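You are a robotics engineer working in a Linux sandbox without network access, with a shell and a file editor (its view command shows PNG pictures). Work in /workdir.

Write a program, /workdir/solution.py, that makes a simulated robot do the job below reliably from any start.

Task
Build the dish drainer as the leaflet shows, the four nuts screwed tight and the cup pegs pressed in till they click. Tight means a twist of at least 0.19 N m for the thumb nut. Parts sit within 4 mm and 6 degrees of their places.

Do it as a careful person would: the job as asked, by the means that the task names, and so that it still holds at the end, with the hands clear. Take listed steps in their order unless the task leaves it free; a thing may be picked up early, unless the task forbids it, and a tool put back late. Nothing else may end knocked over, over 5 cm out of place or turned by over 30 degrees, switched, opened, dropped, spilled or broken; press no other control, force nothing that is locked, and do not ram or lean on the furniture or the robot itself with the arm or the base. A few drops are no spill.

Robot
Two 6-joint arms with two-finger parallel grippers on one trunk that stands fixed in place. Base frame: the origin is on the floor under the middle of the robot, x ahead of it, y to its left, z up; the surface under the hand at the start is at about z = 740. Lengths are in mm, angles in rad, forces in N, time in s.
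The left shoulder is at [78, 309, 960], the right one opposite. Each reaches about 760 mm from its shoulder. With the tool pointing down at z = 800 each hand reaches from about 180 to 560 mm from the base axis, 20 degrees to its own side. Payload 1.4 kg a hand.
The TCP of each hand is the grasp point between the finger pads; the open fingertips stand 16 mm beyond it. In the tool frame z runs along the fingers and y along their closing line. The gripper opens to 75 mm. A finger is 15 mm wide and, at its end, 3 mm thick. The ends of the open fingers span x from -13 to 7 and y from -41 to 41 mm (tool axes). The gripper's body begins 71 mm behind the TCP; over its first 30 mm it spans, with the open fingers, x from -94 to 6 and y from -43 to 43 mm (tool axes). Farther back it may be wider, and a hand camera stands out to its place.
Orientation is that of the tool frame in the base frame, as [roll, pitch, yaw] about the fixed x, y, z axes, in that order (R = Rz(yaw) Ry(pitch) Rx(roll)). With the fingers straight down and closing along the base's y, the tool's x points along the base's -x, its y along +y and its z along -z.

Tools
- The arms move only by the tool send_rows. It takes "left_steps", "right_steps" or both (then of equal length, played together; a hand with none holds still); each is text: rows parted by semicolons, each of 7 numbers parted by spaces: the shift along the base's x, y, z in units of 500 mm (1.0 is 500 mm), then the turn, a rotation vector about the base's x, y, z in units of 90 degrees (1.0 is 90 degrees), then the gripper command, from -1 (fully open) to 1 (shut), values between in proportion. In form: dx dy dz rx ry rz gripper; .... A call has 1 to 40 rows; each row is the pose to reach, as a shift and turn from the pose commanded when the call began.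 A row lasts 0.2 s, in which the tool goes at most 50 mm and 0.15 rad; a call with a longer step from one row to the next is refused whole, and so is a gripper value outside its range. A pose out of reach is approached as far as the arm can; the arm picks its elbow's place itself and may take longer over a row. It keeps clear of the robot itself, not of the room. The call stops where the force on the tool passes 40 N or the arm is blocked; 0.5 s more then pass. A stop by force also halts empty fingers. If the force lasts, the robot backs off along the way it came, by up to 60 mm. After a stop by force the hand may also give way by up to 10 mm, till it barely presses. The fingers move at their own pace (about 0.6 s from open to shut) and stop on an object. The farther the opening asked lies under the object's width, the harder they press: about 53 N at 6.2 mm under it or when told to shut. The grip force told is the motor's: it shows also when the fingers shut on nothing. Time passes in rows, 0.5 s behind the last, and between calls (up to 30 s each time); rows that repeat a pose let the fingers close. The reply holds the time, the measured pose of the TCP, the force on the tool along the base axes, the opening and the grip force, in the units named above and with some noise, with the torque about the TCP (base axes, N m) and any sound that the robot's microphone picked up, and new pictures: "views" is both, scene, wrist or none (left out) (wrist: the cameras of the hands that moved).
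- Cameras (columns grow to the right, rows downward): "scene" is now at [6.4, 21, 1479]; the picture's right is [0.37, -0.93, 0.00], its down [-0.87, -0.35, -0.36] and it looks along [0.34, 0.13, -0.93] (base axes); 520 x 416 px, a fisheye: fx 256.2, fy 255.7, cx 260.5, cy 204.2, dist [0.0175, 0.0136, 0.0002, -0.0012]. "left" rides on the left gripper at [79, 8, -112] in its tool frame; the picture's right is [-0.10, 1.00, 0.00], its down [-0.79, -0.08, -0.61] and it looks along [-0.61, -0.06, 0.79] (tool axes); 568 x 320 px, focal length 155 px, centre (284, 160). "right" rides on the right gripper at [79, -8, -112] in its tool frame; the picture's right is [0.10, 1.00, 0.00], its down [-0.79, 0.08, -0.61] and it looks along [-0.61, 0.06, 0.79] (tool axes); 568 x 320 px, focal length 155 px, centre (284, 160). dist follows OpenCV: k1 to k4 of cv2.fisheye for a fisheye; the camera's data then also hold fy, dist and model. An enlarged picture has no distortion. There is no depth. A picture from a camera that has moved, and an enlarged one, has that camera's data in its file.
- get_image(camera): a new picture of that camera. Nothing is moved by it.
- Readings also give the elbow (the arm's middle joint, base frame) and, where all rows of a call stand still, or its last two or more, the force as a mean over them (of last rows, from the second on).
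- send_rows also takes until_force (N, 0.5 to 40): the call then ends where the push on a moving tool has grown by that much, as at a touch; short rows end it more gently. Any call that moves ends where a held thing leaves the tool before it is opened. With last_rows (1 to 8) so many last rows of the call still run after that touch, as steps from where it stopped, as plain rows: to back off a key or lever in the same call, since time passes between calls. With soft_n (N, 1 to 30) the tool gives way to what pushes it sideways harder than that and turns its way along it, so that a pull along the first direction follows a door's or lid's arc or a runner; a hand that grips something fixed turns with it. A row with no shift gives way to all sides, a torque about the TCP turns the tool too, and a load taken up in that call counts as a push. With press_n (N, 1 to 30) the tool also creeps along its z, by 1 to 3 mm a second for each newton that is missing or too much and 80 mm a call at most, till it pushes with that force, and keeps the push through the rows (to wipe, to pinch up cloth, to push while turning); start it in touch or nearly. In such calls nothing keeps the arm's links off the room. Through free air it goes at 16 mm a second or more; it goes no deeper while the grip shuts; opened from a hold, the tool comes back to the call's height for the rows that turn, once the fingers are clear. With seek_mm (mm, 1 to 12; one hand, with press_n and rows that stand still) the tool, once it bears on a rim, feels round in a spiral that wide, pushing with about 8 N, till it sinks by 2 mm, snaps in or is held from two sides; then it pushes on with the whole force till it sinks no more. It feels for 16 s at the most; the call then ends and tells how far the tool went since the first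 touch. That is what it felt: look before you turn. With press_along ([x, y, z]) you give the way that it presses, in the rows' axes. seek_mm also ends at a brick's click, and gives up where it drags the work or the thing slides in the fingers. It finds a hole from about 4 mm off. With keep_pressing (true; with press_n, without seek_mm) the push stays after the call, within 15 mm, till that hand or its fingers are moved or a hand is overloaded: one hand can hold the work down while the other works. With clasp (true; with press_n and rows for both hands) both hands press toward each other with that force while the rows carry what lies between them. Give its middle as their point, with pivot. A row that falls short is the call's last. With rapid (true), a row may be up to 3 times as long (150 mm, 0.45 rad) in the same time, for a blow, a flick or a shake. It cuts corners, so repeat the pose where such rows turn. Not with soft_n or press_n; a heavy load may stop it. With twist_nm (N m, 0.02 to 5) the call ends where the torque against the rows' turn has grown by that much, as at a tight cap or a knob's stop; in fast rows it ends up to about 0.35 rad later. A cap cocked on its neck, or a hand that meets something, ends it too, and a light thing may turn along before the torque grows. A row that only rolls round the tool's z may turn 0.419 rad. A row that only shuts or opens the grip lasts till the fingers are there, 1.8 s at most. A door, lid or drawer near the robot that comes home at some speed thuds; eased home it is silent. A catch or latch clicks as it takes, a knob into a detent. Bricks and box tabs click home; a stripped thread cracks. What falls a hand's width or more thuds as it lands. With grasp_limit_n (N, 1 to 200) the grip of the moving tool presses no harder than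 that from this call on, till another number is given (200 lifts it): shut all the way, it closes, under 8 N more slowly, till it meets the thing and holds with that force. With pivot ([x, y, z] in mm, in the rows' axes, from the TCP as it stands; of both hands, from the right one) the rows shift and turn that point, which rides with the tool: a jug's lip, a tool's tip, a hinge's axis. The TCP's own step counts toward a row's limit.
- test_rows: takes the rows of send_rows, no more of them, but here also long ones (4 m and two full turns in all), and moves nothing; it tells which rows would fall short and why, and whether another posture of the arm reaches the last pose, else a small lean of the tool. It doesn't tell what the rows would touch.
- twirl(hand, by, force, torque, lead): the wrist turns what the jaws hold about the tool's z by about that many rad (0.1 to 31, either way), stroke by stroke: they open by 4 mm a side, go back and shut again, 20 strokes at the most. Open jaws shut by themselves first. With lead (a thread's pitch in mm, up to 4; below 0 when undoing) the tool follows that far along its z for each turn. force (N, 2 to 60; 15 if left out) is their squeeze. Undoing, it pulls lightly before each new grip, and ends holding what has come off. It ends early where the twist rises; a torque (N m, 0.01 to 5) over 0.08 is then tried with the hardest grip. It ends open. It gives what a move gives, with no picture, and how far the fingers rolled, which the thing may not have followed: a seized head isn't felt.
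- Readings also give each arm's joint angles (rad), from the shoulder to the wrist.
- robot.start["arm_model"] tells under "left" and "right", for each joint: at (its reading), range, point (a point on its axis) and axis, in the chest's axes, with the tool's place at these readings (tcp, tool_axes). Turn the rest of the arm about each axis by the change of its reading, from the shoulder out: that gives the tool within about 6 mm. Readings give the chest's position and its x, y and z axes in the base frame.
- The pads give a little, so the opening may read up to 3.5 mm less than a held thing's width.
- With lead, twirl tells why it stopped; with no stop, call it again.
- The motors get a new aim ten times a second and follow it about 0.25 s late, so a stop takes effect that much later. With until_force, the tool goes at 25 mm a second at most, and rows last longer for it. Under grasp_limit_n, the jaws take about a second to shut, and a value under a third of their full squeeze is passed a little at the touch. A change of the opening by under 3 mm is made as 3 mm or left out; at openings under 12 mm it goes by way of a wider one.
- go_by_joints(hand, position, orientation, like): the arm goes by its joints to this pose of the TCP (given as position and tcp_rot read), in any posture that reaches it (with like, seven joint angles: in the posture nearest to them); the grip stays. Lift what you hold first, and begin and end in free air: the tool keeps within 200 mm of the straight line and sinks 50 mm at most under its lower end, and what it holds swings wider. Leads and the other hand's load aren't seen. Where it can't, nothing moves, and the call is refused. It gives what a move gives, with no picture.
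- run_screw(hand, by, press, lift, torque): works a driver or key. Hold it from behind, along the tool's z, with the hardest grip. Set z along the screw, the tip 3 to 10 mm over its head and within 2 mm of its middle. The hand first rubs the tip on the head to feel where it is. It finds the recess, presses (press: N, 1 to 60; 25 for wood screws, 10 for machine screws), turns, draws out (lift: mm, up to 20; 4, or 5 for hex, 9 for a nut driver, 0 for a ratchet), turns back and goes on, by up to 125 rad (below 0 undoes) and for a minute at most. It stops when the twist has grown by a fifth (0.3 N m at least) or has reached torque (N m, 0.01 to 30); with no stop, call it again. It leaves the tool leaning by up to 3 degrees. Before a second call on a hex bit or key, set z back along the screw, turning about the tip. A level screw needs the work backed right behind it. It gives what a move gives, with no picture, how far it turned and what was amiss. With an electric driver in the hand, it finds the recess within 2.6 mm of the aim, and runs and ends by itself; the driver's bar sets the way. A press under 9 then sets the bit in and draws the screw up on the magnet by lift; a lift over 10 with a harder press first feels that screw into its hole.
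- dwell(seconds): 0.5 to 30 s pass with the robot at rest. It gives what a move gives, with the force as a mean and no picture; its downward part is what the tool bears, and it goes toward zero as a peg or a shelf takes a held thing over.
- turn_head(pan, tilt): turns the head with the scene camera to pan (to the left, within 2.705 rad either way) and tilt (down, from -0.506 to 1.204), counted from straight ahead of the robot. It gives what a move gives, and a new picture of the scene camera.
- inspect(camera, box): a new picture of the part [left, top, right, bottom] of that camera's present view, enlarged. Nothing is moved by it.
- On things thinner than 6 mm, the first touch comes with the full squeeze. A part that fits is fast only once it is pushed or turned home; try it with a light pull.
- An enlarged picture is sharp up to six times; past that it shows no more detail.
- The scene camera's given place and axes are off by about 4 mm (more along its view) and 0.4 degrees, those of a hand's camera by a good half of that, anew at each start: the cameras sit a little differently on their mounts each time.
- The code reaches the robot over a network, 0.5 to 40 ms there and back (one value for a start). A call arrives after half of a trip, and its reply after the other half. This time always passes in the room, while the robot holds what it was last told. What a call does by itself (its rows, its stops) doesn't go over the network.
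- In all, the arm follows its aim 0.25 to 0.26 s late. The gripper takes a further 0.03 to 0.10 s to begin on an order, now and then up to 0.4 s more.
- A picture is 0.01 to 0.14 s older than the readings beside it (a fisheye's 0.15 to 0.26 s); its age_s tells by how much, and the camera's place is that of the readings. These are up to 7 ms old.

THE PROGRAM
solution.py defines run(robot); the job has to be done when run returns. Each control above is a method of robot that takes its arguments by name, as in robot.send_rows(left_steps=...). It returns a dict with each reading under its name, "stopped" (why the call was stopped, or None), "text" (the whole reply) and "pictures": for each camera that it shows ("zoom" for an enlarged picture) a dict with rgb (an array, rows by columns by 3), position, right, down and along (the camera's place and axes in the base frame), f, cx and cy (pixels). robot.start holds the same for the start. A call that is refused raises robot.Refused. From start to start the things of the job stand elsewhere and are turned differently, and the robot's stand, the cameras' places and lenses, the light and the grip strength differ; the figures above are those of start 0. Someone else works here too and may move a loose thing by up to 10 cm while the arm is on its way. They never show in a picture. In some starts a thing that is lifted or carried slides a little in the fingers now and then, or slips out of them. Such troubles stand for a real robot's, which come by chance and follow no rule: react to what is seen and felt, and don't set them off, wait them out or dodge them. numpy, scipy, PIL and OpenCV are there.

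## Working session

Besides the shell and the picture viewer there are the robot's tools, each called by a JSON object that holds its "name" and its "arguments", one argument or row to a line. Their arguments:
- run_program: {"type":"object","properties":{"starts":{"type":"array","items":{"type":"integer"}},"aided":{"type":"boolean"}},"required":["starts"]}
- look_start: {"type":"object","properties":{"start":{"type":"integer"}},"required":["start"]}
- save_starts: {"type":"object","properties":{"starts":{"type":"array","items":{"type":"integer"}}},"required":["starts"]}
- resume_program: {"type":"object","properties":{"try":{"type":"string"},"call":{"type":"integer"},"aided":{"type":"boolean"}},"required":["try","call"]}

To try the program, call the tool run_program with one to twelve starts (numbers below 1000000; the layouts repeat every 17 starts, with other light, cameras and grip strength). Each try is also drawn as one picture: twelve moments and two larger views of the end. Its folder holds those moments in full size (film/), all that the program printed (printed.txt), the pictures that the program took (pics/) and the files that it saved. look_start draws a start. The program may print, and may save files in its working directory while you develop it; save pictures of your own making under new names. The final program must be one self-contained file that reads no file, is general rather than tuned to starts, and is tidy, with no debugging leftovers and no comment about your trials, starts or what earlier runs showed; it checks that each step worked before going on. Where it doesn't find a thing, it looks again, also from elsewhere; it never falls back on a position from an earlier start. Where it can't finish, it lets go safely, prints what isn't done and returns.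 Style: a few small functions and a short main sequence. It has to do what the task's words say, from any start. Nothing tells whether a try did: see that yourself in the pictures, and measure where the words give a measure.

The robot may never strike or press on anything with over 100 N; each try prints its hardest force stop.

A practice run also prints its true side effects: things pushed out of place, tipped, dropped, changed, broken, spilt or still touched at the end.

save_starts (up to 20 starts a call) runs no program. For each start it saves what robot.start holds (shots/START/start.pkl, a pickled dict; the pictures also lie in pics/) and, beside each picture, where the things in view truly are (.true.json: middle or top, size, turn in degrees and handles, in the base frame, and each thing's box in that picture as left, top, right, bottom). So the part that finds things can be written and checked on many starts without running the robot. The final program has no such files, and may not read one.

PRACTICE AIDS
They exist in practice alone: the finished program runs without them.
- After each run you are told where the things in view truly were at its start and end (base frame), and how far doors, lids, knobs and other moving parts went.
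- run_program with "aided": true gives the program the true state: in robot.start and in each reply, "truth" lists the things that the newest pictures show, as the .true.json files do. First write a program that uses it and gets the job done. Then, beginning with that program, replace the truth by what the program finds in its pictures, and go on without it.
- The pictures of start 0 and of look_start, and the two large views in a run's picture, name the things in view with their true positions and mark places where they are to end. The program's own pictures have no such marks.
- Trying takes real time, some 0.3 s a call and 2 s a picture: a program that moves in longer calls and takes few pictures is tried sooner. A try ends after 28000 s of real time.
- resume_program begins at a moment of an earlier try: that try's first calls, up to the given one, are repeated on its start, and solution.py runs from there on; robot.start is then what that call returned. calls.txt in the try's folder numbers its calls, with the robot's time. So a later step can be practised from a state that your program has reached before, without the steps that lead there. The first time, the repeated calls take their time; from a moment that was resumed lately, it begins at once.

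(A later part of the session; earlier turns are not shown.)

```bash
cd /workdir; cat src/f_plan.py src/e_survey.py
```

```text
# ---------------------------------------------------------------- planning

Grip = collections.namedtuple("Grip", "heights opening width headings turns offsets give lift entry rim seated")
EVERY_WAY, BOTH_WAYS = np.arange(0, 360, 15), (0, 180)
TWIST = [15, -15, 30, -30]
# Where the pads take each part and how far askew they may, only to move it over the table; the heights that clear its seats;
# how much too high it rests on the rim of its place, and under which height it must be inside.
GRIPS = {"rail": Grip((11,), 36, 24, (0,), BOTH_WAYS, (0, 25, -25, 50, -50), [], 15, 37, None, 6),
         "nut": Grip((9.5,), 38, 25, (0,), EVERY_WAY, (0,), [], 15, 11, 6, 3),
         "tall hoop": Grip((107, 116), 26, 12, (90,), BOTH_WAYS, (0,), [], 36, 27, 20, 10),
         "low hoop": Grip((73, 82, 84), 26, 12, (90,), BOTH_WAYS, (0,), [], 36, 27, 20, 10),
         "peg": Grip((85,), 34, 16, (0,), EVERY_WAY, (0,), [], 22, 21, 14.5, 9.5),
         "pot": Grip((50, 68), 75, 56, (0,), EVERY_WAY, (0,), [], 35, 16, 9.2, 4.6),
         "divider": Grip((85,), 40, 22, (0, 90), BOTH_WAYS, (0,), TWIST, 15, 84, 76, 10),
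         "rim": Grip((17.5,), 20, 4, (0,), BOTH_WAYS, (0, 15, -15, 30, -30), [], 25, 25, None, None)}
TILTS = np.radians([-20, -10, 0, 10, 20, 28, 35, 42, 48, 52, 55, 58, 63])
SLIDE, ASTRAY, OVERHANG = 9.5, 38.0, {"base": 36, "hoop holder": 90}
Transfer = collections.namedtuple("Transfer", "cost hand part take hold")
NO_WAY = Transfer(np.inf, None, None, None, None)


@functools.lru_cache(None)
def skin(kind):
    """Points all over a shape's surface."""
    points = []
    for solid in SHAPES[kind]:
        low, high = solid.corners.min(0), solid.corners.max(0)
        grid = corners(*[np.linspace(a + 0.1, b - 0.1, int((b - a) / 9) + 2) for a, b in zip(low, high)])
        depth = (grid @ solid.planes[:, :3].T + solid.planes[:, 3]).max(1)
        points += [grid[(depth < 0) & (depth > -5)]] + [np.linspace(a, b, int(norm(b - a) / 8) + 2) for a, b in solid.ends]
    points = np.vstack(points)
    return points[np.unique(np.round(points / 4), axis=0, return_index=True)[1]]


def hand_skin(opening):
    return np.vstack([skin("finger+") + (0, opening / 2, 0), skin("finger-") - (0, opening / 2, 0), skin("palm")])


def grasp(point, heading, tilt):
    """The tool's pose that has a point between the pads; nearer their tips where the tool leans far."""
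    return tool_pose(point, heading, tilt) @ frame(-PAD - np.clip(17 * tilt - 13, 0, 3.5) * UP)


def map_pixels(points):
    return (MAP_CORNER - points[:, :2])[:, ::-1] / CELL


def hull_mask(points):
    mask = np.zeros(MAP_SIZE, np.uint8)
    fill(mask, map_pixels(points), 1)
    return mask > 0


def carried(poses, points):
    return points @ np.swapaxes(poses[..., :3, :3], -1, -2) + poses[..., None, :3, 3]


def off_plate(points):
    """How far some points keep off the margin round the robot's plate."""
    x, z = points[..., 0], points[..., 2]
    return np.hypot(np.maximum(x - PLATE_X, 0), z - z.clip(*PLATE_Z)).min(-1) - PLATE_MARGIN


def blind(poses):
    """Whether the robot's plate may hide the fingertips from the hand's camera."""
    return off_plate(carried(poses, np.linspace(EYE, PAD, 12))) < -4


class Room:
    """The heights of all that stands around, widened by a tight and by a roomy margin.
    After a setback its costs are shuffled a little, so that the next try is not the same."""

    def __init__(self, world, without=()):
        heights = world.clutter.copy()
        solids = [apply(body.pose, solid.corners) for body in world.standing(without) for solid in body.solids if solid.bulk]
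        for points in sorted(solids, key=lambda points: points[:, 2].max()):
            fill(heights, map_pixels(points), float(points[:, 2].max()))
        self.heights, self.whim = np.maximum(heights, world.clutter), world.whim
        self.tight, self.roomy = [cv2.dilate(self.heights, cv2.getStructuringElement(cv2.MORPH_ELLIPSE, (k, k))) for k in (3, 13)]

    def clearance(self, poses, points, roomy=False):
        """How far some points, which ride on the poses, stay above things and off the robot's plate."""
        p = carried(poses, points)
        return np.minimum((p[..., 2] - (self.roomy if roomy else self.tight)[cells_of(p)]).min(-1), off_plate(p))

    def cost(self, hand, poses, opening, lift):
        """How awkward it is for a hand to come down by the lift to each pose; infinite if it cannot."""
        cost = np.maximum(strain(hand.joints_to(poses)), strain(hand.joints_to(raised(poses, lift))))
        fine, points = np.isfinite(cost), hand_skin(opening)
        tight, roomy = self.clearance(poses[fine], points), self.clearance(poses[fine], points[points[:, 2] < -15], True)
        cost[fine] += np.where(tight < -0.5, np.inf, np.clip(1 - roomy / 10, 0, 1.5)) + 2 * blind(poses[fine])
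        return cost + min(self.whim, 1) * np.random.default_rng(self.whim).random(cost.shape)


def exits(room, hand, T, points):
    """Postures with room around them that lie in a straight, rising line from a pose; and what each line costs."""
    inward = unit((shoulder(hand.name) - T[:3, 3]) * (1, 1, 0))
    ways = [UP, UP + 0.4 * inward, UP + inward, UP + (0.7, 0, 0), UP + (2, 0, 0)]
    for height, way in [(0, UP), *itertools.product((20, 45, 75, 110, 150, 200), ways)]:
        poses = np.array([shifted(T, u * way) for u in np.linspace(0, height, int(height * norm(way) / 5) + 1)])
        postures, clear, plate = hand.joints_to(poses), room.clearance(poses, points), off_plate(carried(poses, points))
        reachable = np.isfinite(postures[-1]).all() and np.isfinite(strain(postures[1:], 0.02)).all()
        free = clear.min() >= min(clear[0], 2) and plate.min() >= min(plate[0], 16)
        if reachable and free and room.clearance(poses[-1], points, True) > 12:
            yield postures[-1], height * (1 + norm(way - UP)) / 2 + 20 * (room.clearance(poses, points, True) < 5).sum()


def vantage(room, pose, opening):
    """A pose with room around it, turned like a blind one, that has the camera ahead of the robot's plate."""
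    poses = np.array([shifted(pose, (PLATE_X + 15 - apply(pose, EYE)[0], 0, z)) for z in range(30, 200, 15)])
    return poses[(room.clearance(poses, hand_skin(opening), True) > 12).argmax()]


def tilt_cost(tilt):
    return (np.maximum(abs(tilt), -1.5 * tilt) / 0.6) ** 2


def turns_of(kind):
    return np.array([frame(rotation=rz(a)) for a in np.radians(GRIPS[kind].turns)])


def plan_transfer(room, hands, part, goal, room_there=None):
    """The easiest way for one hand to take a part and set it at a goal: the tool's pose there and on the part."""
    grip, best = GRIPS[part.kind], NO_WAY._replace(part=part)
    ways = list(itertools.product(np.radians(grip.headings), TILTS, grip.offsets, grip.heights))
    holds = np.array([grasp((x, 0, z), heading, tilt) for heading, tilt, x, z in ways])
    variants = turns_of(part.kind) @ holds[:, None]
    onto_table = goal[2, 3] < TABLE_Z + 1
    gives = np.radians([0] + grip.give * bool(onto_table))
    takes = part.pose @ np.array([frame(rotation=rz(a)) for a in gives]) @ variants[:, :, None]
    way_cost = np.array([tilt_cost(tilt) + (x / 45) ** 2 + min((z - grip.heights[0]) / 8, 1.5) for _, tilt, x, z in ways])
    entry = 15 if onto_table else grip.entry
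    for hand in hands:
        take = (room.cost(hand, takes, grip.opening, grip.lift) + (gives / 0.3) ** 2).reshape(len(ways), -1)
        cost = way_cost + take.min(1) + (room_there or room).cost(hand, goal @ variants, grip.width + 6, entry + 8).min(1)
        for i in cost.argsort()[:4]:
            pose = takes[i].reshape(-1, 4, 4)[take[i].argmin()]
            if cost[i] < best.cost and any(exits(room, hand, raised(pose, grip.lift), hand_skin(grip.opening))):
                best = Transfer(cost[i], hand, part, pose, holds[i])
    return best


def stretch(*places):
    """How far one arm has to stretch to get to all these places."""
    return np.min([sum(np.maximum(norm((p - shoulder(hand))[..., :2]) - 430, 0) for p in places) for hand in SIDE], 0) / 80


def plan_rest(world, part, goal=None, avoid=None):
    """A free place on the table to set a part down: out of a mask's way, or on the way to a goal."""
    room, here = Room(world, [part]), part.pose
    taken = (room.heights > TABLE_Z) | ~world.table | (avoid if avoid is not None else False)
    space = distance_to(taken)[::10, ::10].ravel()
    spots = MAP[::10, ::10].reshape(-1, 3)
    rank = stretch(spots, part.place) + stretch(spots, spots if goal is None else goal[:3, 3])
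    rank += np.maximum(60 - space, 0) / 20 + norm(spots - part.place) / 400
    rank[(space < min(GRIPS[part.kind].width, 30) + 5) | (norm(spots - part.place) < 30)] = np.inf
    best = (np.inf, None, None)
    for _ in range(14):
        i = rank.argmin()
        if np.isinf(rank[i]):
            break
        for yaw in {yaw_of(here), yaw_of(here if goal is None or part.kind in ROUND else goal)}:
            spot = on_table(*spots[i, :2], yaw)
            if room.clearance(spot, skin(part.kind), True) < -1:
                continue
            first = plan_transfer(room, world.hands, part, spot)
            cost = first.cost + rank[i] / 2
            if goal is not None and cost < best[0]:
                cost += plan_transfer(room, world.hands, Body(part.kind, spot), goal).cost
            best = min(best, (cost, first, spot), key=lambda option: option[0])
        rank[norm(spots - spots[i]) < 45] = np.inf
    return best


def free_spot(world, hand):
    """The roomiest place on the table within a hand's easy reach."""
    space = distance_to((Room(world).heights > TABLE_Z) | ~world.table) - abs(norm((MAP - shoulder(hand.name))[..., :2]) - 380) / 3
    return on_table(*MAP[np.unravel_index(space.argmax(), MAP_SIZE)][:2], yaw_of(hand.held.pose))


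def small_things(world, but):
    return [b for b in world.standing([but]) if b.parent is None and b.kind in ("nut", "pot", "divider")]


def in_way(thing, shifts, other):
    """For each of some shifts of a thing, whether another, small one lies in its way."""
    path = shifts[:, None] * np.linspace(0.1, 1, 12)[:, None]
    beside = abs(apply(inv(thing.pose), other.place - path)[..., :2]) - skin(thing.kind)[:, :2].max(0)
    now = abs(apply(inv(thing.pose), other.place)[:2]) - skin(thing.kind)[:, :2].max(0)
    return norm(beside.clip(0)).min(1) < min(norm(skin(other.kind)[:, :2]).max() + 12, norm(now.clip(0)) - 0.5)


def slide_costs(world, thing, shifts):
    """What it costs to clear the way for each of some shifts of a thing; infinite if it would meet something large,
    end hard by a loose rail or under the robot, or hang too far over the table's edge."""
    small, side = small_things(world, thing), np.linspace(-1, 1, 21)
    edge = np.vstack([corners(side, (-1, 1), [0]), corners((-1, 1), side, [0])]) * (skin(thing.kind).max(0) + 3)
    path, cost = shifts[:, None] * np.linspace(0, 1, 12)[:, None], np.zeros(len(shifts))
    rails = [hull_mask(extent([b])) for b in world.standing([thing, world.base]) if b.kind == "rail"]
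    tests = [(Room(world, [thing] + small).heights > TABLE_Z, edge, path), (MAP[..., 0] < 215, edge, path[:, [0, -1]]),
             (distance_to(world.table) > OVERHANG.get(thing.kind, 12), edge, path[:, [0, -1]])]
    for mask, points, where in tests + [(distance_to(rail) < 14, edge, path[:, [0, -1]]) for rail in rails]:
        touching = mask[cells_of(apply(thing.pose, points) + where[:, :, None])].sum(-1)
        cost[(touching > touching[:, :1]).any(1)] = np.inf
    for other in small:
        cost[in_way(thing, shifts, other)] += np.inf if other in world.stuck or thing.kind in GRIPS else 1.5
    return cost


def plan_shift(world, jobs):
    """Where to slide the base so that jobs (hands, point on the base, weight) come within easy reach."""
    shifts = corners(np.arange(-220, 31, 10), np.arange(-200, 201, 10), [0])
    cost = (norm(shifts) > 0) * 2 * len(world.family(world.base)) + norm(shifts) / 150 + slide_costs(world, world.base, shifts)
    for hands, point, weight in jobs:
        reach = np.min([norm((apply(world.base.pose, point) + shifts - shoulder(hand))[:, :2]) for hand in hands], 0)
        cost += weight * (np.maximum(reach - 450, 0) / 50) ** 2
    return shifts[cost.argmin()]


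def plan_drag(world, thing, shift):
    """The easiest way to slide a thing: the base by its rim, a holder by what it holds, a part by itself."""
    handles, lead = [body for body in world.family(thing) if body.kind in GRIPS], np.zeros(3)
    if thing is world.base:
        way = shift @ thing.pose[:3, :3]
        lead = way / (abs(way[:2]) / (148, 108)).max()
        handles = [Body("rim", frame((np.clip(lead[0], -125, 125), np.copysign(108, way[1]), 0)), thing),
                   Body("rim", frame((np.copysign(148, way[0]), np.clip(lead[1], -85, 85), 0), rz(np.pi / 2)), thing)]
    plans = [plan_transfer(Room(world, [h]), world.hands, h, shifted(h.pose, shift), Room(world, [thing] + small_things(world, thing)))
             for h in handles]
    return min(plans, default=NO_WAY, key=lambda plan: plan.cost + norm(plan.part.place - apply(thing.pose, lead)) / 40)


def plan_room(world, part, cost_then):
    """Which neighbour of a part to slide, and how, so that a cost falls most.
    A holder goes far only if it will still hold something to pull it back by."""
    best = (np.inf, None, None)
    for thing in [b for b in world.standing()[:-1] if b.parent is None and b is not part]:
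        here, far = thing.local, thing in world.holders and any(b.kind != part.kind for b in world.family(thing)[1:])
        if norm(apply(here, skin(thing.kind)) - part.place).min() > 150 and thing is not world.base:
            continue
        shifts = lathe(0, 0, [(32, 0)] + [(60, 0), (90, 0), (120, 0)] * far, 8) @ here[:3, :3].T
        for shift, cost in zip(shifts, slide_costs(world, thing, shifts) + norm(shifts) / 150):
            astray = thing in world.holders and norm(world.slid[thing] + shift) > ASTRAY
            if cost < best[0] and (far or not astray):
                thing.local = shifted(here, shift)
                cost, thing.local = cost + cost_then() + 0.6 * astray, here
                if cost < best[0]:
                    best = min(best, (cost + plan_drag(world, thing, shift).cost / 2, thing, shift), key=lambda option: option[0])
    return best


def plan_strokes(room, hands, nut):
    """The hand, its tilt and the range of headings for turning a nut clockwise."""
    headings, best = np.radians(np.arange(360, -360, -6)), (np.inf, None, 0, 0, 0)
    for hand, tilt in itertools.product(hands, TILTS[TILTS > -0.1]):
        poses = np.array([grasp(nut + GRIPS["nut"].heights[0] * UP, heading, tilt) for heading in headings[:60]])
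        cost = np.tile(room.cost(hand, poses, 34, 25), 2)
        for steps in range(6, 27, 2):
            worst = np.lib.stride_tricks.sliding_window_view(cost, steps + 1).max(1)
            i = worst.argmin()
            if worst[i] + tilt_cost(tilt) + 30 / steps < best[0]:
                best = (worst[i] + tilt_cost(tilt) + 30 / steps, hand, tilt, headings[i], headings[i + steps])
    return best


def plan_route(room, hand, goal, opening):
    """Joint postures that lead the hand, and what it holds, from above where it is to above a goal."""
    points = hand_skin(opening)
    if hand.held:
        held = apply(hand.held.pose, skin(hand.held.kind))
        points = np.vstack([points, apply(inv(hand.pose), np.vstack([held, held - SLIDE * UP]))])
    starts, ends = [list(exits(room, hand, T, points)) for T in (hand.pose, goal)]
    draws = np.random.default_rng(0).uniform((220, -150, 830, -2.6, -0.1), (520, 480, 1100, 2.6, 0.6), (300, 5))
    poses = np.array([tool_pose(draw[:3] * (1, SIDE[hand.name], 1), *draw[3:]) for draw in draws])
    poses = poses[np.isfinite(strain(hand.joints_to(poses)))]
    stops = np.array([q for q, _ in ends + starts] + list(hand.joints_to(poses[room.clearance(poses, points, True) > 20])))
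    length = norm((stops[:, None] - stops) * (400, 350, 300, 200, 200, 130)) + 40
    to_go = (length[:, :len(ends)] + [extra for _, extra in ends]).min(1, initial=np.inf)
    to_go[:len(ends)] = [extra for _, extra in ends]
    queue, reached = sorted((extra + to_go[i], extra, [i]) for i, (_, extra) in enumerate(starts, len(ends))), set()
    for _ in range(6000):
        if not queue or not ends:
            break
        _, so_far, path = heapq.heappop(queue)
        if path[-1] in reached:
            continue
        if len(path) > 1:
            leg = np.linspace(*stops[path[-2:]], int(length[path[-2], path[-1]] / 16))[1:-1]
            if any(room.clearance(hand.true_pose(q), points, True) < 12 for q in [*leg[2::4], *leg]):
                continue
        if path[-1] < len(ends):
            return stops[path]
        reached.add(path[-1])
        for i, step in enumerate(length[path[-1]]):
            if i not in reached:
                heapq.heappush(queue, (so_far + step + to_go[i], so_far + step, path + [i]))
    raise Trouble(f"the {hand.name} hand finds no free way to {goal[:3, 3].round()}")


# ---------------------------------------------------------------- finding things on the table

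CELL, MAP_CORNER, MAP_SIZE = 2.0, np.array([1000.0, 750.0]), (450, 750)
MAP = np.dstack([*(MAP_CORNER[:, None, None] - CELL * np.indices(MAP_SIZE)), np.full(MAP_SIZE, TABLE_Z)])


def blur(image, mm):
    return cv2.GaussianBlur(image.astype(np.float32), (0, 0), mm / CELL)


def top_view(views):
    """Views from one eye, merged into one that looks straight down and evenly lit. Its pixels are the map's cells."""
    rgb, best = np.zeros(MAP.shape, np.float32), np.zeros(MAP_SIZE)
    for view in views:
        pixels, depth = view.project(MAP)
        inside = np.minimum(pixels, view.size - 1 - pixels).min(-1) * (depth > 0)
        better = inside > best
        rgb[better], best[better] = view.sample(pixels)[better], inside[better]
    tints = tint(rgb)
    tints -= np.median(tints[(best > 0) & (abs(MAP[..., :2] - (520, 0)) < (190, 450)).all(-1)], axis=0)
    plain = (norm(tints[..., 1:]) < 0.2) & (tints[..., 0] > -0.6) & (best > 0)
    tints -= blur(tints * plain[..., None], 60) / (blur(plain, 60)[..., None] + 0.02)
    tints[best == 0] = 0
    rgb = np.exp((tints + PAINT_TINT[PAINT["table"]]) @ np.linalg.inv(TINT).T) - 12
    eye = views[0].camera.place
    cy, cx = (MAP_CORNER - eye[:2]) / CELL + 0.5
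    camera = Body("camera", frame(eye, [[0, -1, 0], [-1, 0, 0], [0, 0, -1]]))
    return View({"rgb": rgb.clip(0, 255).astype(np.uint8), "f": (eye[2] - TABLE_Z) / CELL, "cx": cx, "cy": cy}, camera)


def paint_masks(top):
    bright, warm, green = np.moveaxis(tint(top.rgb) - PAINT_TINT[PAINT["table"]], -1, 0)
    grey = (abs(warm + 0.15) < 0.3) & (abs(green) < 0.25)
    ridge, dent = [cv2.morphologyEx(bright, kind, np.ones((9, 9), np.uint8)) for kind in (cv2.MORPH_TOPHAT, cv2.MORPH_BLACKHAT)]
    masks = {"teal": (warm < -0.8) & (green > 0.4), "wood": warm > 0.3,
             "tray": (warm < -0.3) & (green < 0.3) & (bright < -0.2), "black": grey & (bright < -0.7),
             "white": grey & (ridge > 0.1) & (bright > -0.1), "shade": grey & (bright < -0.1),
             "pit": (bright < -0.7) & (dent > 0.15), "table": (abs(warm) < 0.2) & (abs(green) < 0.2) & (bright > -0.7)}
    return {PAINT[name]: mask for name, mask in {**masks, "chalk": masks["white"]}.items()}


def cells_of(points):
    cells = np.clip((MAP_CORNER - points[..., :2]) / CELL + 0.5, 0, np.array(MAP_SIZE) - 1).astype(int)
    return cells[..., 0], cells[..., 1]


def fill(image, pixels, value):
    cv2.fillConvexPoly(image, cv2.convexHull((pixels.clip(-3000, 3000) * 16).astype(np.int32)), value, shift=4)


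def distance_to(mask):
    return cv2.distanceTransform((~mask).astype(np.uint8), cv2.DIST_L2, 5).clip(0, 1e4) * CELL


def covered(top, bodies):
    """The pixels behind some bodies."""
    mask = np.zeros(MAP_SIZE, np.uint8)
    for body in bodies:
        for solid in body.solids:
            pixels, depth = top.project(apply(body.pose, solid.corners))
            if depth.min() > 1:
                fill(mask, pixels, 1)
    return mask > 0


def extent(bodies):
    return np.vstack([apply(body.pose, solid.corners) for body in bodies for solid in body.solids])


def probes(family, paints):
    """Groups of points of one paint that the bodies show from above; last, points of the table around them."""
    points = extent(family)
    x, y = np.linspace(points.min(0) - 14, points.max(0) + 14, 90).T[:2]
    eye = np.array([x.mean(), y.mean(), 20000])
    rays = unit(corners(x, y, [TABLE_Z]) - eye)
    depth, paint = cast(family, eye, rays)
    hits = eye + rays * np.minimum(depth, eye[2] - TABLE_Z)[:, None]
    clear = ndimage.distance_transform_edt((depth > 9e4).reshape(90, 90), (x[1] - x[0], y[1] - y[0])).ravel()
    wanted = (clear == 0) | (abs(clear - 12) < 4)
    groups = [(p, hits[wanted & (paint == p) & ((hits[:, 2] > TABLE_Z + 60) == high)]) for p in paints for high in (True, False)]
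    return [(p, np.random.default_rng(0).permutation(points)[:32]) for p, points in groups if len(points)]


def paint_score(top, masks, groups, turn, shifts):
    """How well the probes lie on pixels of their paints, once turned and then shifted in each of some ways."""
    eye, shares = top.camera.place, []
    for paint, points in groups:
        points = points @ turn.T - eye
        cells = cells_of(eye[:2] + (shifts[:, None, :2] + points[:, :2]) * (TABLE_Z - eye[2]) / points[:, 2:])
        shares.append(masks[paint][cells].mean(1))
    return np.mean(shares[:-1], 0) * (0.4 + 0.6 * shares[-1])


def likely_moves(top, masks, groups, count):
    """The moves over the table that lay the probes best on their paints."""
    paint, points = groups[0]
    anchor, middle = points[norm(points - points.mean(0)).argmin()], groups[-1][1].mean(0)
    places = top.at_height(np.random.default_rng(0).permutation(np.argwhere(masks[paint] == 1))[:2500, ::-1], anchor[2])
    turns = [rz(yaw) for yaw in np.radians(np.arange(0, 360, 5))]
    score = np.array([paint_score(top, masks, groups, R, places - R @ anchor) for R in turns])
    middles, moves = np.array([places + R @ (middle - anchor) for R in turns]), []
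    score[(np.minimum(*[norm(middles - shoulder(hand)) for hand in SIDE]) > 850) | (abs(middles[..., 1]) > 660)] = 0
    while len(moves) < count and score.max(initial=0) > 0.3:
        i, j = np.unravel_index(score.argmax(), score.shape)
        moves.append(frame(places[j] - turns[i] @ anchor, turns[i]))
        score[norm(middles - middles[i, j]) < 20] = 0
    return moves


def sliding(body, mm, rad):
    """The slack of a body that lies on the table."""
    level = abs(body.pose[2, :3])
    return loose(body, mm * (1 - level), rad * level * (body.kind not in ROUND))


def find(top, body, family, known, anywhere):
    """Looks for a body, with all that rides on it, where the known bodies leave room: anywhere, or only where
    it was. Returns how well it fits."""
    hidden = distance_to(covered(top, known)) < 3
    masks = {paint: np.where(hidden, 0.6, mask) for paint, mask in paint_masks(top).items()}
    trials, scene = [(0.0, body.local)], known + family
    start = body.local = on_table(0, 0) if anywhere else body.local
    groups = probes(family, masks)
    yaws = {"base": (0, 180), "divider": (0, 36, 72, 108, 144)}.get(body.kind, (0,))
    for move, yaw in itertools.product(likely_moves(top, masks, groups, 6), yaws) if anywhere else [(np.eye(4), 0)]:
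        body.local = move @ start @ frame(rotation=rz(np.radians(yaw)))
        turn = 0 if body.kind in ROUND else (0.06, 7)
        best_nudge(top, family, body, lattice((12, 9), (12, 9), 0, 0, 0, turn), scene, spacing=3)
        share, _ = fit([top], family, [sliding(body, 8, 0.3)], scene, (3, 2, 2), 2)
        done = body.local @ inv(start)
        score = paint_score(top, masks, groups, done[:3, :3], done[None, :3, 3])[0]
        trials.append((score * np.mean(list(share.values())), body.local))
    quality, body.local = max(trials, key=lambda trial: trial[0])
    return quality


def unexplained(top, known):
    """The pixels that show neither bare table nor a known body."""
    masks, bright = paint_masks(top), tint(top.rgb)[..., 0]
    busy = (abs(bright - blur(bright, 4)) > 0.1) | masks[PAINT["wood"]] | masks[PAINT["teal"]]
    return busy & (distance_to(covered(top, known)) > 14)


def clutter_heights(top, busy):
    """How high something unknown may stand on each cell. The largest such thing ahead is the leaflet, which leans back."""
    solid = distance_to(distance_to(busy) > 45) > 45
    solid, wall = distance_to(distance_to(~solid) > 14) < 16, MAP[..., 0] > 900
    blobs = ndimage.label(solid & ~wall)[0]
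    leaflet = blobs == 1 + np.bincount(blobs[abs(MAP[..., 1]) < 300], minlength=2)[1:].argmax()
    heights, standing = np.full(MAP_SIZE, TABLE_Z, np.float32), solid | wall
    for height in range(10, 290, 10):
        heights[standing] = TABLE_Z + height + 10
        standing &= (solid | wall)[cells_of(top.at_height(top.project(MAP + height * UP)[0], TABLE_Z))]
        standing &= ~leaflet | (CELL * np.cumsum(leaflet[::-1], 0)[::-1] > 0.42 * height)
    return heights
```

```bash
cd /workdir; ls runs/059_start167 runs/059_start167/film; cat dbg.sh show.sh; grep -n -E "SETBACK|STOPPED|SHORT|VERDICT" runs/059_start167/debug.txt | cut -c1-220
```

```text
runs/059_start167:
calls.txt
debug.txt
film
film.png
jlog.pkl
looks.pkl
pics
printed.txt
rail.pkl
rail2.pkl
s000.jpg
s001.jpg
s002.jpg
s003.jpg
s004.jpg
s005.jpg
s006.jpg
s007.jpg
s008.jpg
s009.jpg
s010.jpg
s011.jpg
s012.jpg
s013.jpg
s014.jpg
s015.jpg
s016.jpg
s017.jpg
s018.jpg
s019.jpg
s020.jpg
s021.jpg
s022.jpg
s023.jpg
s024.jpg
s025.jpg
s026.jpg
s027.jpg
s028.jpg
s029.jpg
s030.jpg
s031.jpg
s032.jpg
s033.jpg
s034.jpg
s035.jpg
s036.jpg
s037.jpg
s038.jpg
s039.jpg
s040.jpg
s041.jpg
s042.jpg
s043.jpg
s044.jpg
s045.jpg
s046.jpg
s047.jpg
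s048.jpg
s049.jpg
s050.jpg
s051.jpg
s052.jpg
s053.jpg
s054.jpg
s055.jpg
s056.jpg
s057.jpg
s058.jpg
s059.jpg
s060.jpg
s061.jpg
s062.jpg
s063.jpg
s064.jpg
s065.jpg
s066.jpg
s067.jpg
s068.jpg
s069.jpg
s070.jpg
s071.jpg
s072.jpg
s073.jpg
s074.jpg
s075.jpg
s076.jpg
s077.jpg
s078.jpg
s079.jpg
s080.jpg
s081.jpg
s082.jpg
s083.jpg
s084.jpg
s085.jpg
s086.jpg
s087.jpg
s088.jpg
s089.jpg
s090.jpg
s091.jpg
s092.jpg
s093.jpg
s094.jpg
s095.jpg
s096.jpg
s097.jpg
s098.jpg
s099.jpg
s100.jpg
s101.jpg
s102.jpg
s103.jpg
s104.jpg
s105.jpg
s106.jpg
s107.jpg
s108.jpg
solution.py

runs/059_start167/film:
00_0s.png
01_62s.png
02_125s.png
03_206s.png
04_321s.png
05_475s.png
06_670s.png
07_872s.png
08_1042s.png
09_1288s.png
10_1531s.png
11_1712s.png
# dbg.sh RUN[_startS] [grep -v pattern] : compact debug log
python - "$@" <<'P'
import sys,glob,re
t=open(sorted(glob.glob(f'runs/{sys.argv[1]}')+glob.glob(f'runs/{sys.argv[1]}_*'))[0]+'/debug.txt').read()
t=re.sub(r'\n   \[(s\d+) c(\d+)\]',r' \1c\2',t); t=t.replace('-0. ','0 ').replace(' 0. ',' 0 ').replace('-0.]','0]'); t=re.sub(r'(?<=\S) +',' ',t).replace('[ ','[').replace(' ]',']').replace("'",'').replace('  lower ','').replace('  stroke ','')
t=re.sub(r'Traceback.*\n(?=  File.*\n.*\n(.*\n)?\S)','',t,flags=re.S)
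L=[l for l in t.split('\n') if not (len(sys.argv)>2 and re.search(sys.argv[2],l))]
print('\n'.join(L))
P
# show.sh RUN pattern before after maxcount
bash dbg.sh $1 'share|zero|camera|^check' | sed -E 's/(stroke )?[0-9]+\.0 -?[0-9]+ !?; ?//g; s/ (rail|pot):\[[^]]*\]//g; s/ wrist:\[[^]]*\]//g' | grep -B$3 -A$4 -m${5:-1} -E "$2" | cut -c1-${6:-200}
107:SETBACK the rail is not where it was ['<lambda>', 'build', 'do_step', 'add_part', 'carry', 'take', 'approach', 'g', 'look_at'] 255
133:STOPPED stopped in row 17 (left hand): the held thing left the tool; the commanded pose is now the measured one
134:SETBACK the rail is not in the left hand ['<lambda>', 'build', 'do_step', 'add_part', 'carry', 'give', 'travel', 'move', 'swing', 'glide', '_logged', 'send'] 290
326:SETBACK the rail does not go into its place ['<lambda>', 'build', 'do_step', 'add_part', 'carry', 'give', 'insert'] 598
406:SETBACK the rail or its place is not to be seen ['<lambda>', 'build', 'do_step', 'add_part', 'carry', 'give', 'insert', 'g', 'sight'] 754
459:SETBACK the rail or its place is not to be seen ['<lambda>', 'build', 'give', 'insert', 'g', 'sight'] 827
492:SETBACK the rail or its place is not to be seen ['<lambda>', 'build', 'give', 'insert', 'line_up', 'g', 'sight'] 877
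506:SETBACK the base is not to be seen ['<lambda>', 'get_ready', 'survey'] 893
511:SETBACK the rail or its place is not to be seen ['<lambda>', 'give', 'line_up', 'g', 'sight'] 900
```

```bash
cd /workdir; sed -n '100,175p' runs/059_start167/debug.txt | cut -c1-170; echo ......; sed -n '400,520p' runs/059_start167/debug.txt | grep -v -E "^check|\[s[0-9]+" | cut -c1-170
```

```text
   [s15 c247]
  TRUE base stand [ -3.3   0.7 -21. ] tilt 0 
CHECKPOINT rail2 247
plan rail 1.0712691100405736 left [502.  158.5 740. ] [ 0.  78.   8.8]
  look {'rail': 0.86} wrist:[ 0.2 -0.1  0.   0.8 -4.9  0.3] rail:[-1.2 -0.4 -0.   0.  -0.   4.7]
   [s16 c255]
  TRUE rail stand [-6.8  2.8  0. ] tilt 0 
SETBACK the rail is not where it was ['<lambda>', 'build', 'do_step', 'add_part', 'carry', 'take', 'approach', 'g', 'look_at'] 255
check base 0.8 [434.7 -26.3 740. ]
check hoop holder 0.51 [ 475.9 -298.7  740. ]
check peg holder 0.78 [441.5 308.6 740. ]
check rail 0.66 [540.9 215.9 740. ]
check divider 0.78 [ 770.8 -394.9  740. ]
check pot 0.76 [ 680.9 -291.8  740. ]
check nut 0.82 [540.2 270.6 740. ]
check nut 0.81 [729.3  93.1 740. ]
check nut 0.71 [558.9 307.4 740. ]
check nut 0.83 [598.6 269.3 740. ]
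find rail 0.77 [502.3 158.6 740. ]
   [s17 c270]
CHECKPOINT rail 270
shift [0. 0. 0.] base inf
CHECKPOINT rail2 270
plan rail 1.0712691100405736 left [502.3 158.6 740. ] [ 0.  78.   8.8]
  look {'rail': 0.88} wrist:[ 0.1 -0.1 -0.1  0.9 -4.7  0.3] rail:[ 0.9  0.4 -0.  -0.   0.   4.9]
   [s18 c275]
  TRUE rail stand [-6.9  2.9  0. ] tilt 0 
  look {'rail': 0.83} wrist:[ 0.  -0.1  0.1  0.7  0.7  0.2] rail:[-0.3  0.5 -0.  -0.  -0.   1.6]
   [s19 c281]
  TRUE rail stand [-7.2  3.4  0. ] tilt 0 
  there rail [ 0.1 -0.3  0.9] [-0.3 -0.3  0.1  4.4 -0.7 -2.2]
  lifted rail 23.7 [-0.2  0.4 -2.4] 2.8
  slide [0. 0. 0.] 0.92 0.92
STOPPED stopped in row 17 (left hand): the held thing left the tool; the commanded pose is now the measured one
SETBACK the rail is not in the left hand ['<lambda>', 'build', 'do_step', 'add_part', 'carry', 'give', 'travel', 'move', 'swing', 'glide', '_logged', 'send'] 290
check base 0.6 [434.7 -26.3 740. ]
check hoop holder 0.51 [ 475.9 -298.7  740. ]
check peg holder 0.8 [441.5 308.6 740. ]
check rail 0.66 [540.9 215.9 740. ]
check divider 0.8 [ 770.8 -394.9  740. ]
check pot 0.74 [ 680.9 -291.8  740. ]
check nut 0.82 [540.2 270.6 740. ]
check nut 0.88 [729.3  93.1 740. ]
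check nut 0.71 [558.9 307.4 740. ]
check nut 0.76 [598.6 269.3 740. ]
find rail 0.45 [538.   39.3 740. ]
   [s20 c305]
find rail 0.18 [479.1 136.8 740. ]
   [s21 c310]
find rail 0.26 [ 550.4 -566.3  740. ]
   [s22 c319]
find rail 0.08 [ 530.  -582.3  740. ]
   [s23 c327]
find rail 0.29 [ 438.1 -625.8  740. ]
   [s24 c334]
find rail 0.39 [529.5  48.7 740. ]
   [s25 c341]
find rail 0.09 [ 357.7 -253.4  740. ]
   [s26 c348]
find rail 0.11 [ 356.9 -311.1  740. ]
   [s27 c354]
find rail 0.45 [534.1 220.4 740. ]
   [s28 c361]
find rail 0.27 [532.9  57.  740. ]
   [s29 c368]
find rail 0.32 [ 520.7 -572.5  740. ]
   [s30 c374]
find rail 0.17 [ 532.4 -598.   740. ]
   [s31 c380]
find rail 0.35 [537.8 219.6 740. ]
   [s32 c386]
CHECKPOINT rail 386
shift [0. 0. 0.] base inf
CHECKPOINT rail2 386
plan rail 1.3441456534612866 left [540.9 215.9 740. ] [ 0.  78.   8.8]
  look {'rail': 0.98} wrist:[-0.3 -0.  -1.   1.  -1.1 -0.2] rail:[-1.5 -0.3  0.  -0.   0.   1.7]
......
  miss [ 0.6  0.1  0.1  1.5 19.7 -0.8]
  lower 33.7 0 -1.3;  lower 30.4 0 -2.0;  lower 28.6 0 0.0;  lower 26.9 0 3.6;  lower 26.1 1 4.8;  lower 26.3 2 0.6;  lower 26.5 3 1.2;  lower 26.5 4 1.2;  lower 26.2 5 0
  slide [0. 0. 0.] 0.38 0.38
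  look {'rail': 0.3, 'base': 0.73} wrist:[-0.4  0.1  0.  -0.3 -5.6 -0.2] pinch:[ -0.3   0.   -0.8   0.1 -15.1  -0.5] base:[-0.4 -0.1 -0.  -0.  -0.   1.3]
  TRUE rail held [-18.6 -59.8  18.4] tilt 0  rel [ 60.4 -13.7  18.4]
SETBACK the rail or its place is not to be seen ['<lambda>', 'build', 'do_step', 'add_part', 'carry', 'give', 'insert', 'g', 'sight'] 754
find rail 0.48 [540.2  36.8 740. ]
  slide [-1.1 -0.  -1.7] 0.23 0.50
  look {'rail': 0.52, 'base': 0.87} wrist:[-0.1 -0.1 -0.2  8.4  6.5 -8.9] pinch:[ 0.6 -0.1 -0.3 -2.2 52.3 -3.5] base:[ 0.   0.1  0.   0.  -0.  -1.9]
  TRUE rail held [-22.2 -51.7  37.1] tilt 0  rel [ 51.9 -16.8  37.1]
  miss [ -6.   -1.8   9.3 -13.2  69.9   8.3]
  look {'rail': 0.38, 'base': 0.76} wrist:[ 0.2 -0.  -0.1  1.8  0.4 -2. ] pinch:[-0.7 -0.  -1.1 -0.9  5.7 -1.7] base:[ 0.2  0.  -0.   0.   0.  -1. ]
  TRUE rail held [-21.4 -55.5  27.6] tilt 0  rel [ 55.6 -16.4  27.6]
  miss [ -1.2  -1.3  -0.1  -4.1 -41.1  -1.9]
  look {'rail': 0.43, 'base': 0.77} wrist:[ 0.1 -0.1  0.3  2.   0.8  1.1] pinch:[-0.3 -0.  -1.  -1.8 22.1 -3.1] base:[-0.1  0.1  0.   0.  -0.   1.3]
  TRUE rail held [-20.2 -59.4  28.1] tilt 0  rel [ 59.7 -15.5  28.1]
  miss [ 2.5 -0.3  0.3  5.1  7.3 -0.2]
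  lower 36.2 0 1.0;  lower 34.4 0 1.3;  lower 28.7 0 -2.0;  lower 26.9 0 3.5;  lower 25.2 1 5.9;  lower 25.6 2 4.4;  lower 25.7 3 4.2;  lower 25.4 4 5.8;  lower 25.7 5 3.
  slide [-0.6  0.  -0.8] 0.30 0.33
  look {'rail': 0.35, 'base': 0.76} wrist:[-0.3 -0.   0.3 -0.8 -6.5  0. ] pinch:[ 0.1  0.1 -0.4  1.2 17.6  0.5] base:[-0.4  0.   0.  -0.   0.   0.9]
  TRUE rail held [-17.9 -61.2  16.7] tilt 0  rel [ 62.1 -13.3  16.7]
  seated 0 0 [ 3.9  2.  25.9  7.8 -0.8 -7.1]
  slide [0. 0. 0.] 0.45 0.45
  look {'rail': 0.43, 'base': 0.76} wrist:[ 0.3 -0.1  0.1  1.2  6.5  0.5] pinch:[ 0.5  0.  -0.2  0.1 32.  -0.8] base:[ 0.2  0.1  0.   0.  -0.  -0.3]
  TRUE rail held [-18.9 -59.8  28.3] tilt 0  rel [ 60.5 -14.3  28.3]
  miss [ 2.1  0.9  0.5  5.7 20.  -9.3]
  look {'rail': 0.39, 'base': 0.76} wrist:[-0.3  0.2 -0.3 -0.2 -0.8 -1.8] pinch:[-0.   0.1 -0.5  0.7 10.9 -0.5] base:[-0.  -0.2 -0.   0.  -0.   0.1]
  TRUE rail held [-20.8 -58.   28.1] tilt 0  rel [ 58.5 -15.9  28.1]
  miss [  0.6  -0.8   0.3  -2.3 -23.3  -0.4]
  look {'rail': 0.43, 'base': 0.74} wrist:[-0.   0.6 -0.5 -2.6  0.9  0.2] pinch:[ 0.5  0.  -0.3  0.1 31.5 -1. ] base:[ 0.3 -0.6 -0.   0.   0.   0. ]
  TRUE rail held [-17.9 -58.4  29.7] tilt 0  rel [ 58.9 -12.5  29.7]
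  miss [ 0.5  2.7  1.9  5.6 14.6 -0.6]
  look {'rail': 0.39, 'base': 0.72} wrist:[ 0.2 -0.2  0.1  1.9 -0.1 -0.4] pinch:[ 0.   0.1 -0.4  0.4 17.2 -0.5] base:[ 0.1  0.2 -0.  -0.   0.  -0.6]
  TRUE rail held [-20.9 -58.2  28.2] tilt 0  rel [ 58.3 -15.6  28.2]
  miss [  0.2  -0.5   0.4  -1.7 -16.2  -2.1]
  lower 31.7 0 -0.7;  lower 27.4 0 0.2;  lower 25.3 1 8.2;  lower 25.0 2 3.4;  lower 24.3 3 3.6;  lower 24.0 4 5.9;  lower 23.6 5 5.7;  lower 23.8 6 5.8;
  slide [-1.9  0.  -2.4] 0.24 0.33
  look {'rail': 0.23, 'base': 0.72} wrist:[-0.1  0.1 -0.1 -1.6 -8.1 -0.3] pinch:[  0.2   0.1  -0.2   2.4 -65.6   2. ] base:[-0.  -0.1  0.  -0.   0.  -0.4]
  TRUE rail held [-18.  -62.5  15.3] tilt 0  rel [ 62.8 -12.9  15.3]
SETBACK the rail or its place is not to be seen ['<lambda>', 'build', 'give', 'insert', 'g', 'sight'] 827
find base 0.23 [202.8 196.  740. ]
find rail 0.18 [ 579.9 -603.5  740. ]
find nut 0.77 [565.5 278.8 740. ]
HEARD ['heard: thud, thud, thud, thud']
find rail 0.22 [454.1 357.6 740. ]
find rail 0.07 [ 541.8 -585.2  740. ]
find rail 0.04 [490.4 395.4 740. ]
find rail 0.09 [ 355.8 -311.7  740. ]
find rail 0.17 [ 522.5 -252.8  740. ]
find rail 0.17 [ 577.9 -601.9  740. ]
HEARD ['heard: thud, thud']
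  slide [ 6.7  0.1 10. ] 0.08 0.08
  look {'rail': 0.07, 'base': 0.4} wrist:[ 0.1 -0.1  0.1  0.6  1.7 -0.7] pinch:[-0.2  0.  -0.1 -0.1  6.3 -0.3] base:[ 0.   0.1  0.  -0.  -0.  -0.5]
  TRUE rail held [-6.3 57.5 40.7] tilt 36  rel [314.3  27.1  40.7]
SETBACK the rail or its place is not to be seen ['<lambda>', 'build', 'give', 'insert', 'line_up', 'g', 'sight'] 877
find base 0.16 [207.8 205.5 740. ]
find peg holder 0.05 [172.1 -93.7 740. ]
find rail 0.18 [ 520.1 -603.6  740. ]
SETBACK the base is not to be seen ['<lambda>', 'get_ready', 'survey'] 893
  slide [-1.8 -0.  -2.4] 0.18 0.23
  look {'rail': 0.23} wrist:[0. 0. 0. 0. 0. 0.] pinch:[-1.3  0.  -1.  -1.9 58.4 -3.2]
  TRUE rail held [-74.5  -0.4   9.1] tilt 8 
SETBACK the rail or its place is not to be seen ['<lambda>', 'give', 'line_up', 'g', 'sight'] 900
  slide [-1.8 -0.  -2.4] 0.17 0.23
  look {'rail': 0.54} wrist:[0. 0. 0. 0. 0. 0.] pinch:[  0.2   0.1  -0.2  -4.2 125.8  -7.3]
  TRUE rail held [-74.9  -1.1   8.1] tilt 8 
  miss [  2.1   0.6  14.2  -2.1 107.1  12.9]
  lower 6.4 0 1.4;  lower 4.1 0 1.6;  lower 4.1 1 0.9;  lower 3.7 2 1.7;
  look {'rail': 0.71} wrist:[-0.3 -0.1  0.2  2.8  8.7  0.1] rail:[-2.5  0.5 -0.   0.  -0.  20.4]
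  TRUE rail stand [-81.5  -2.7  -0. ] tilt 0 
```

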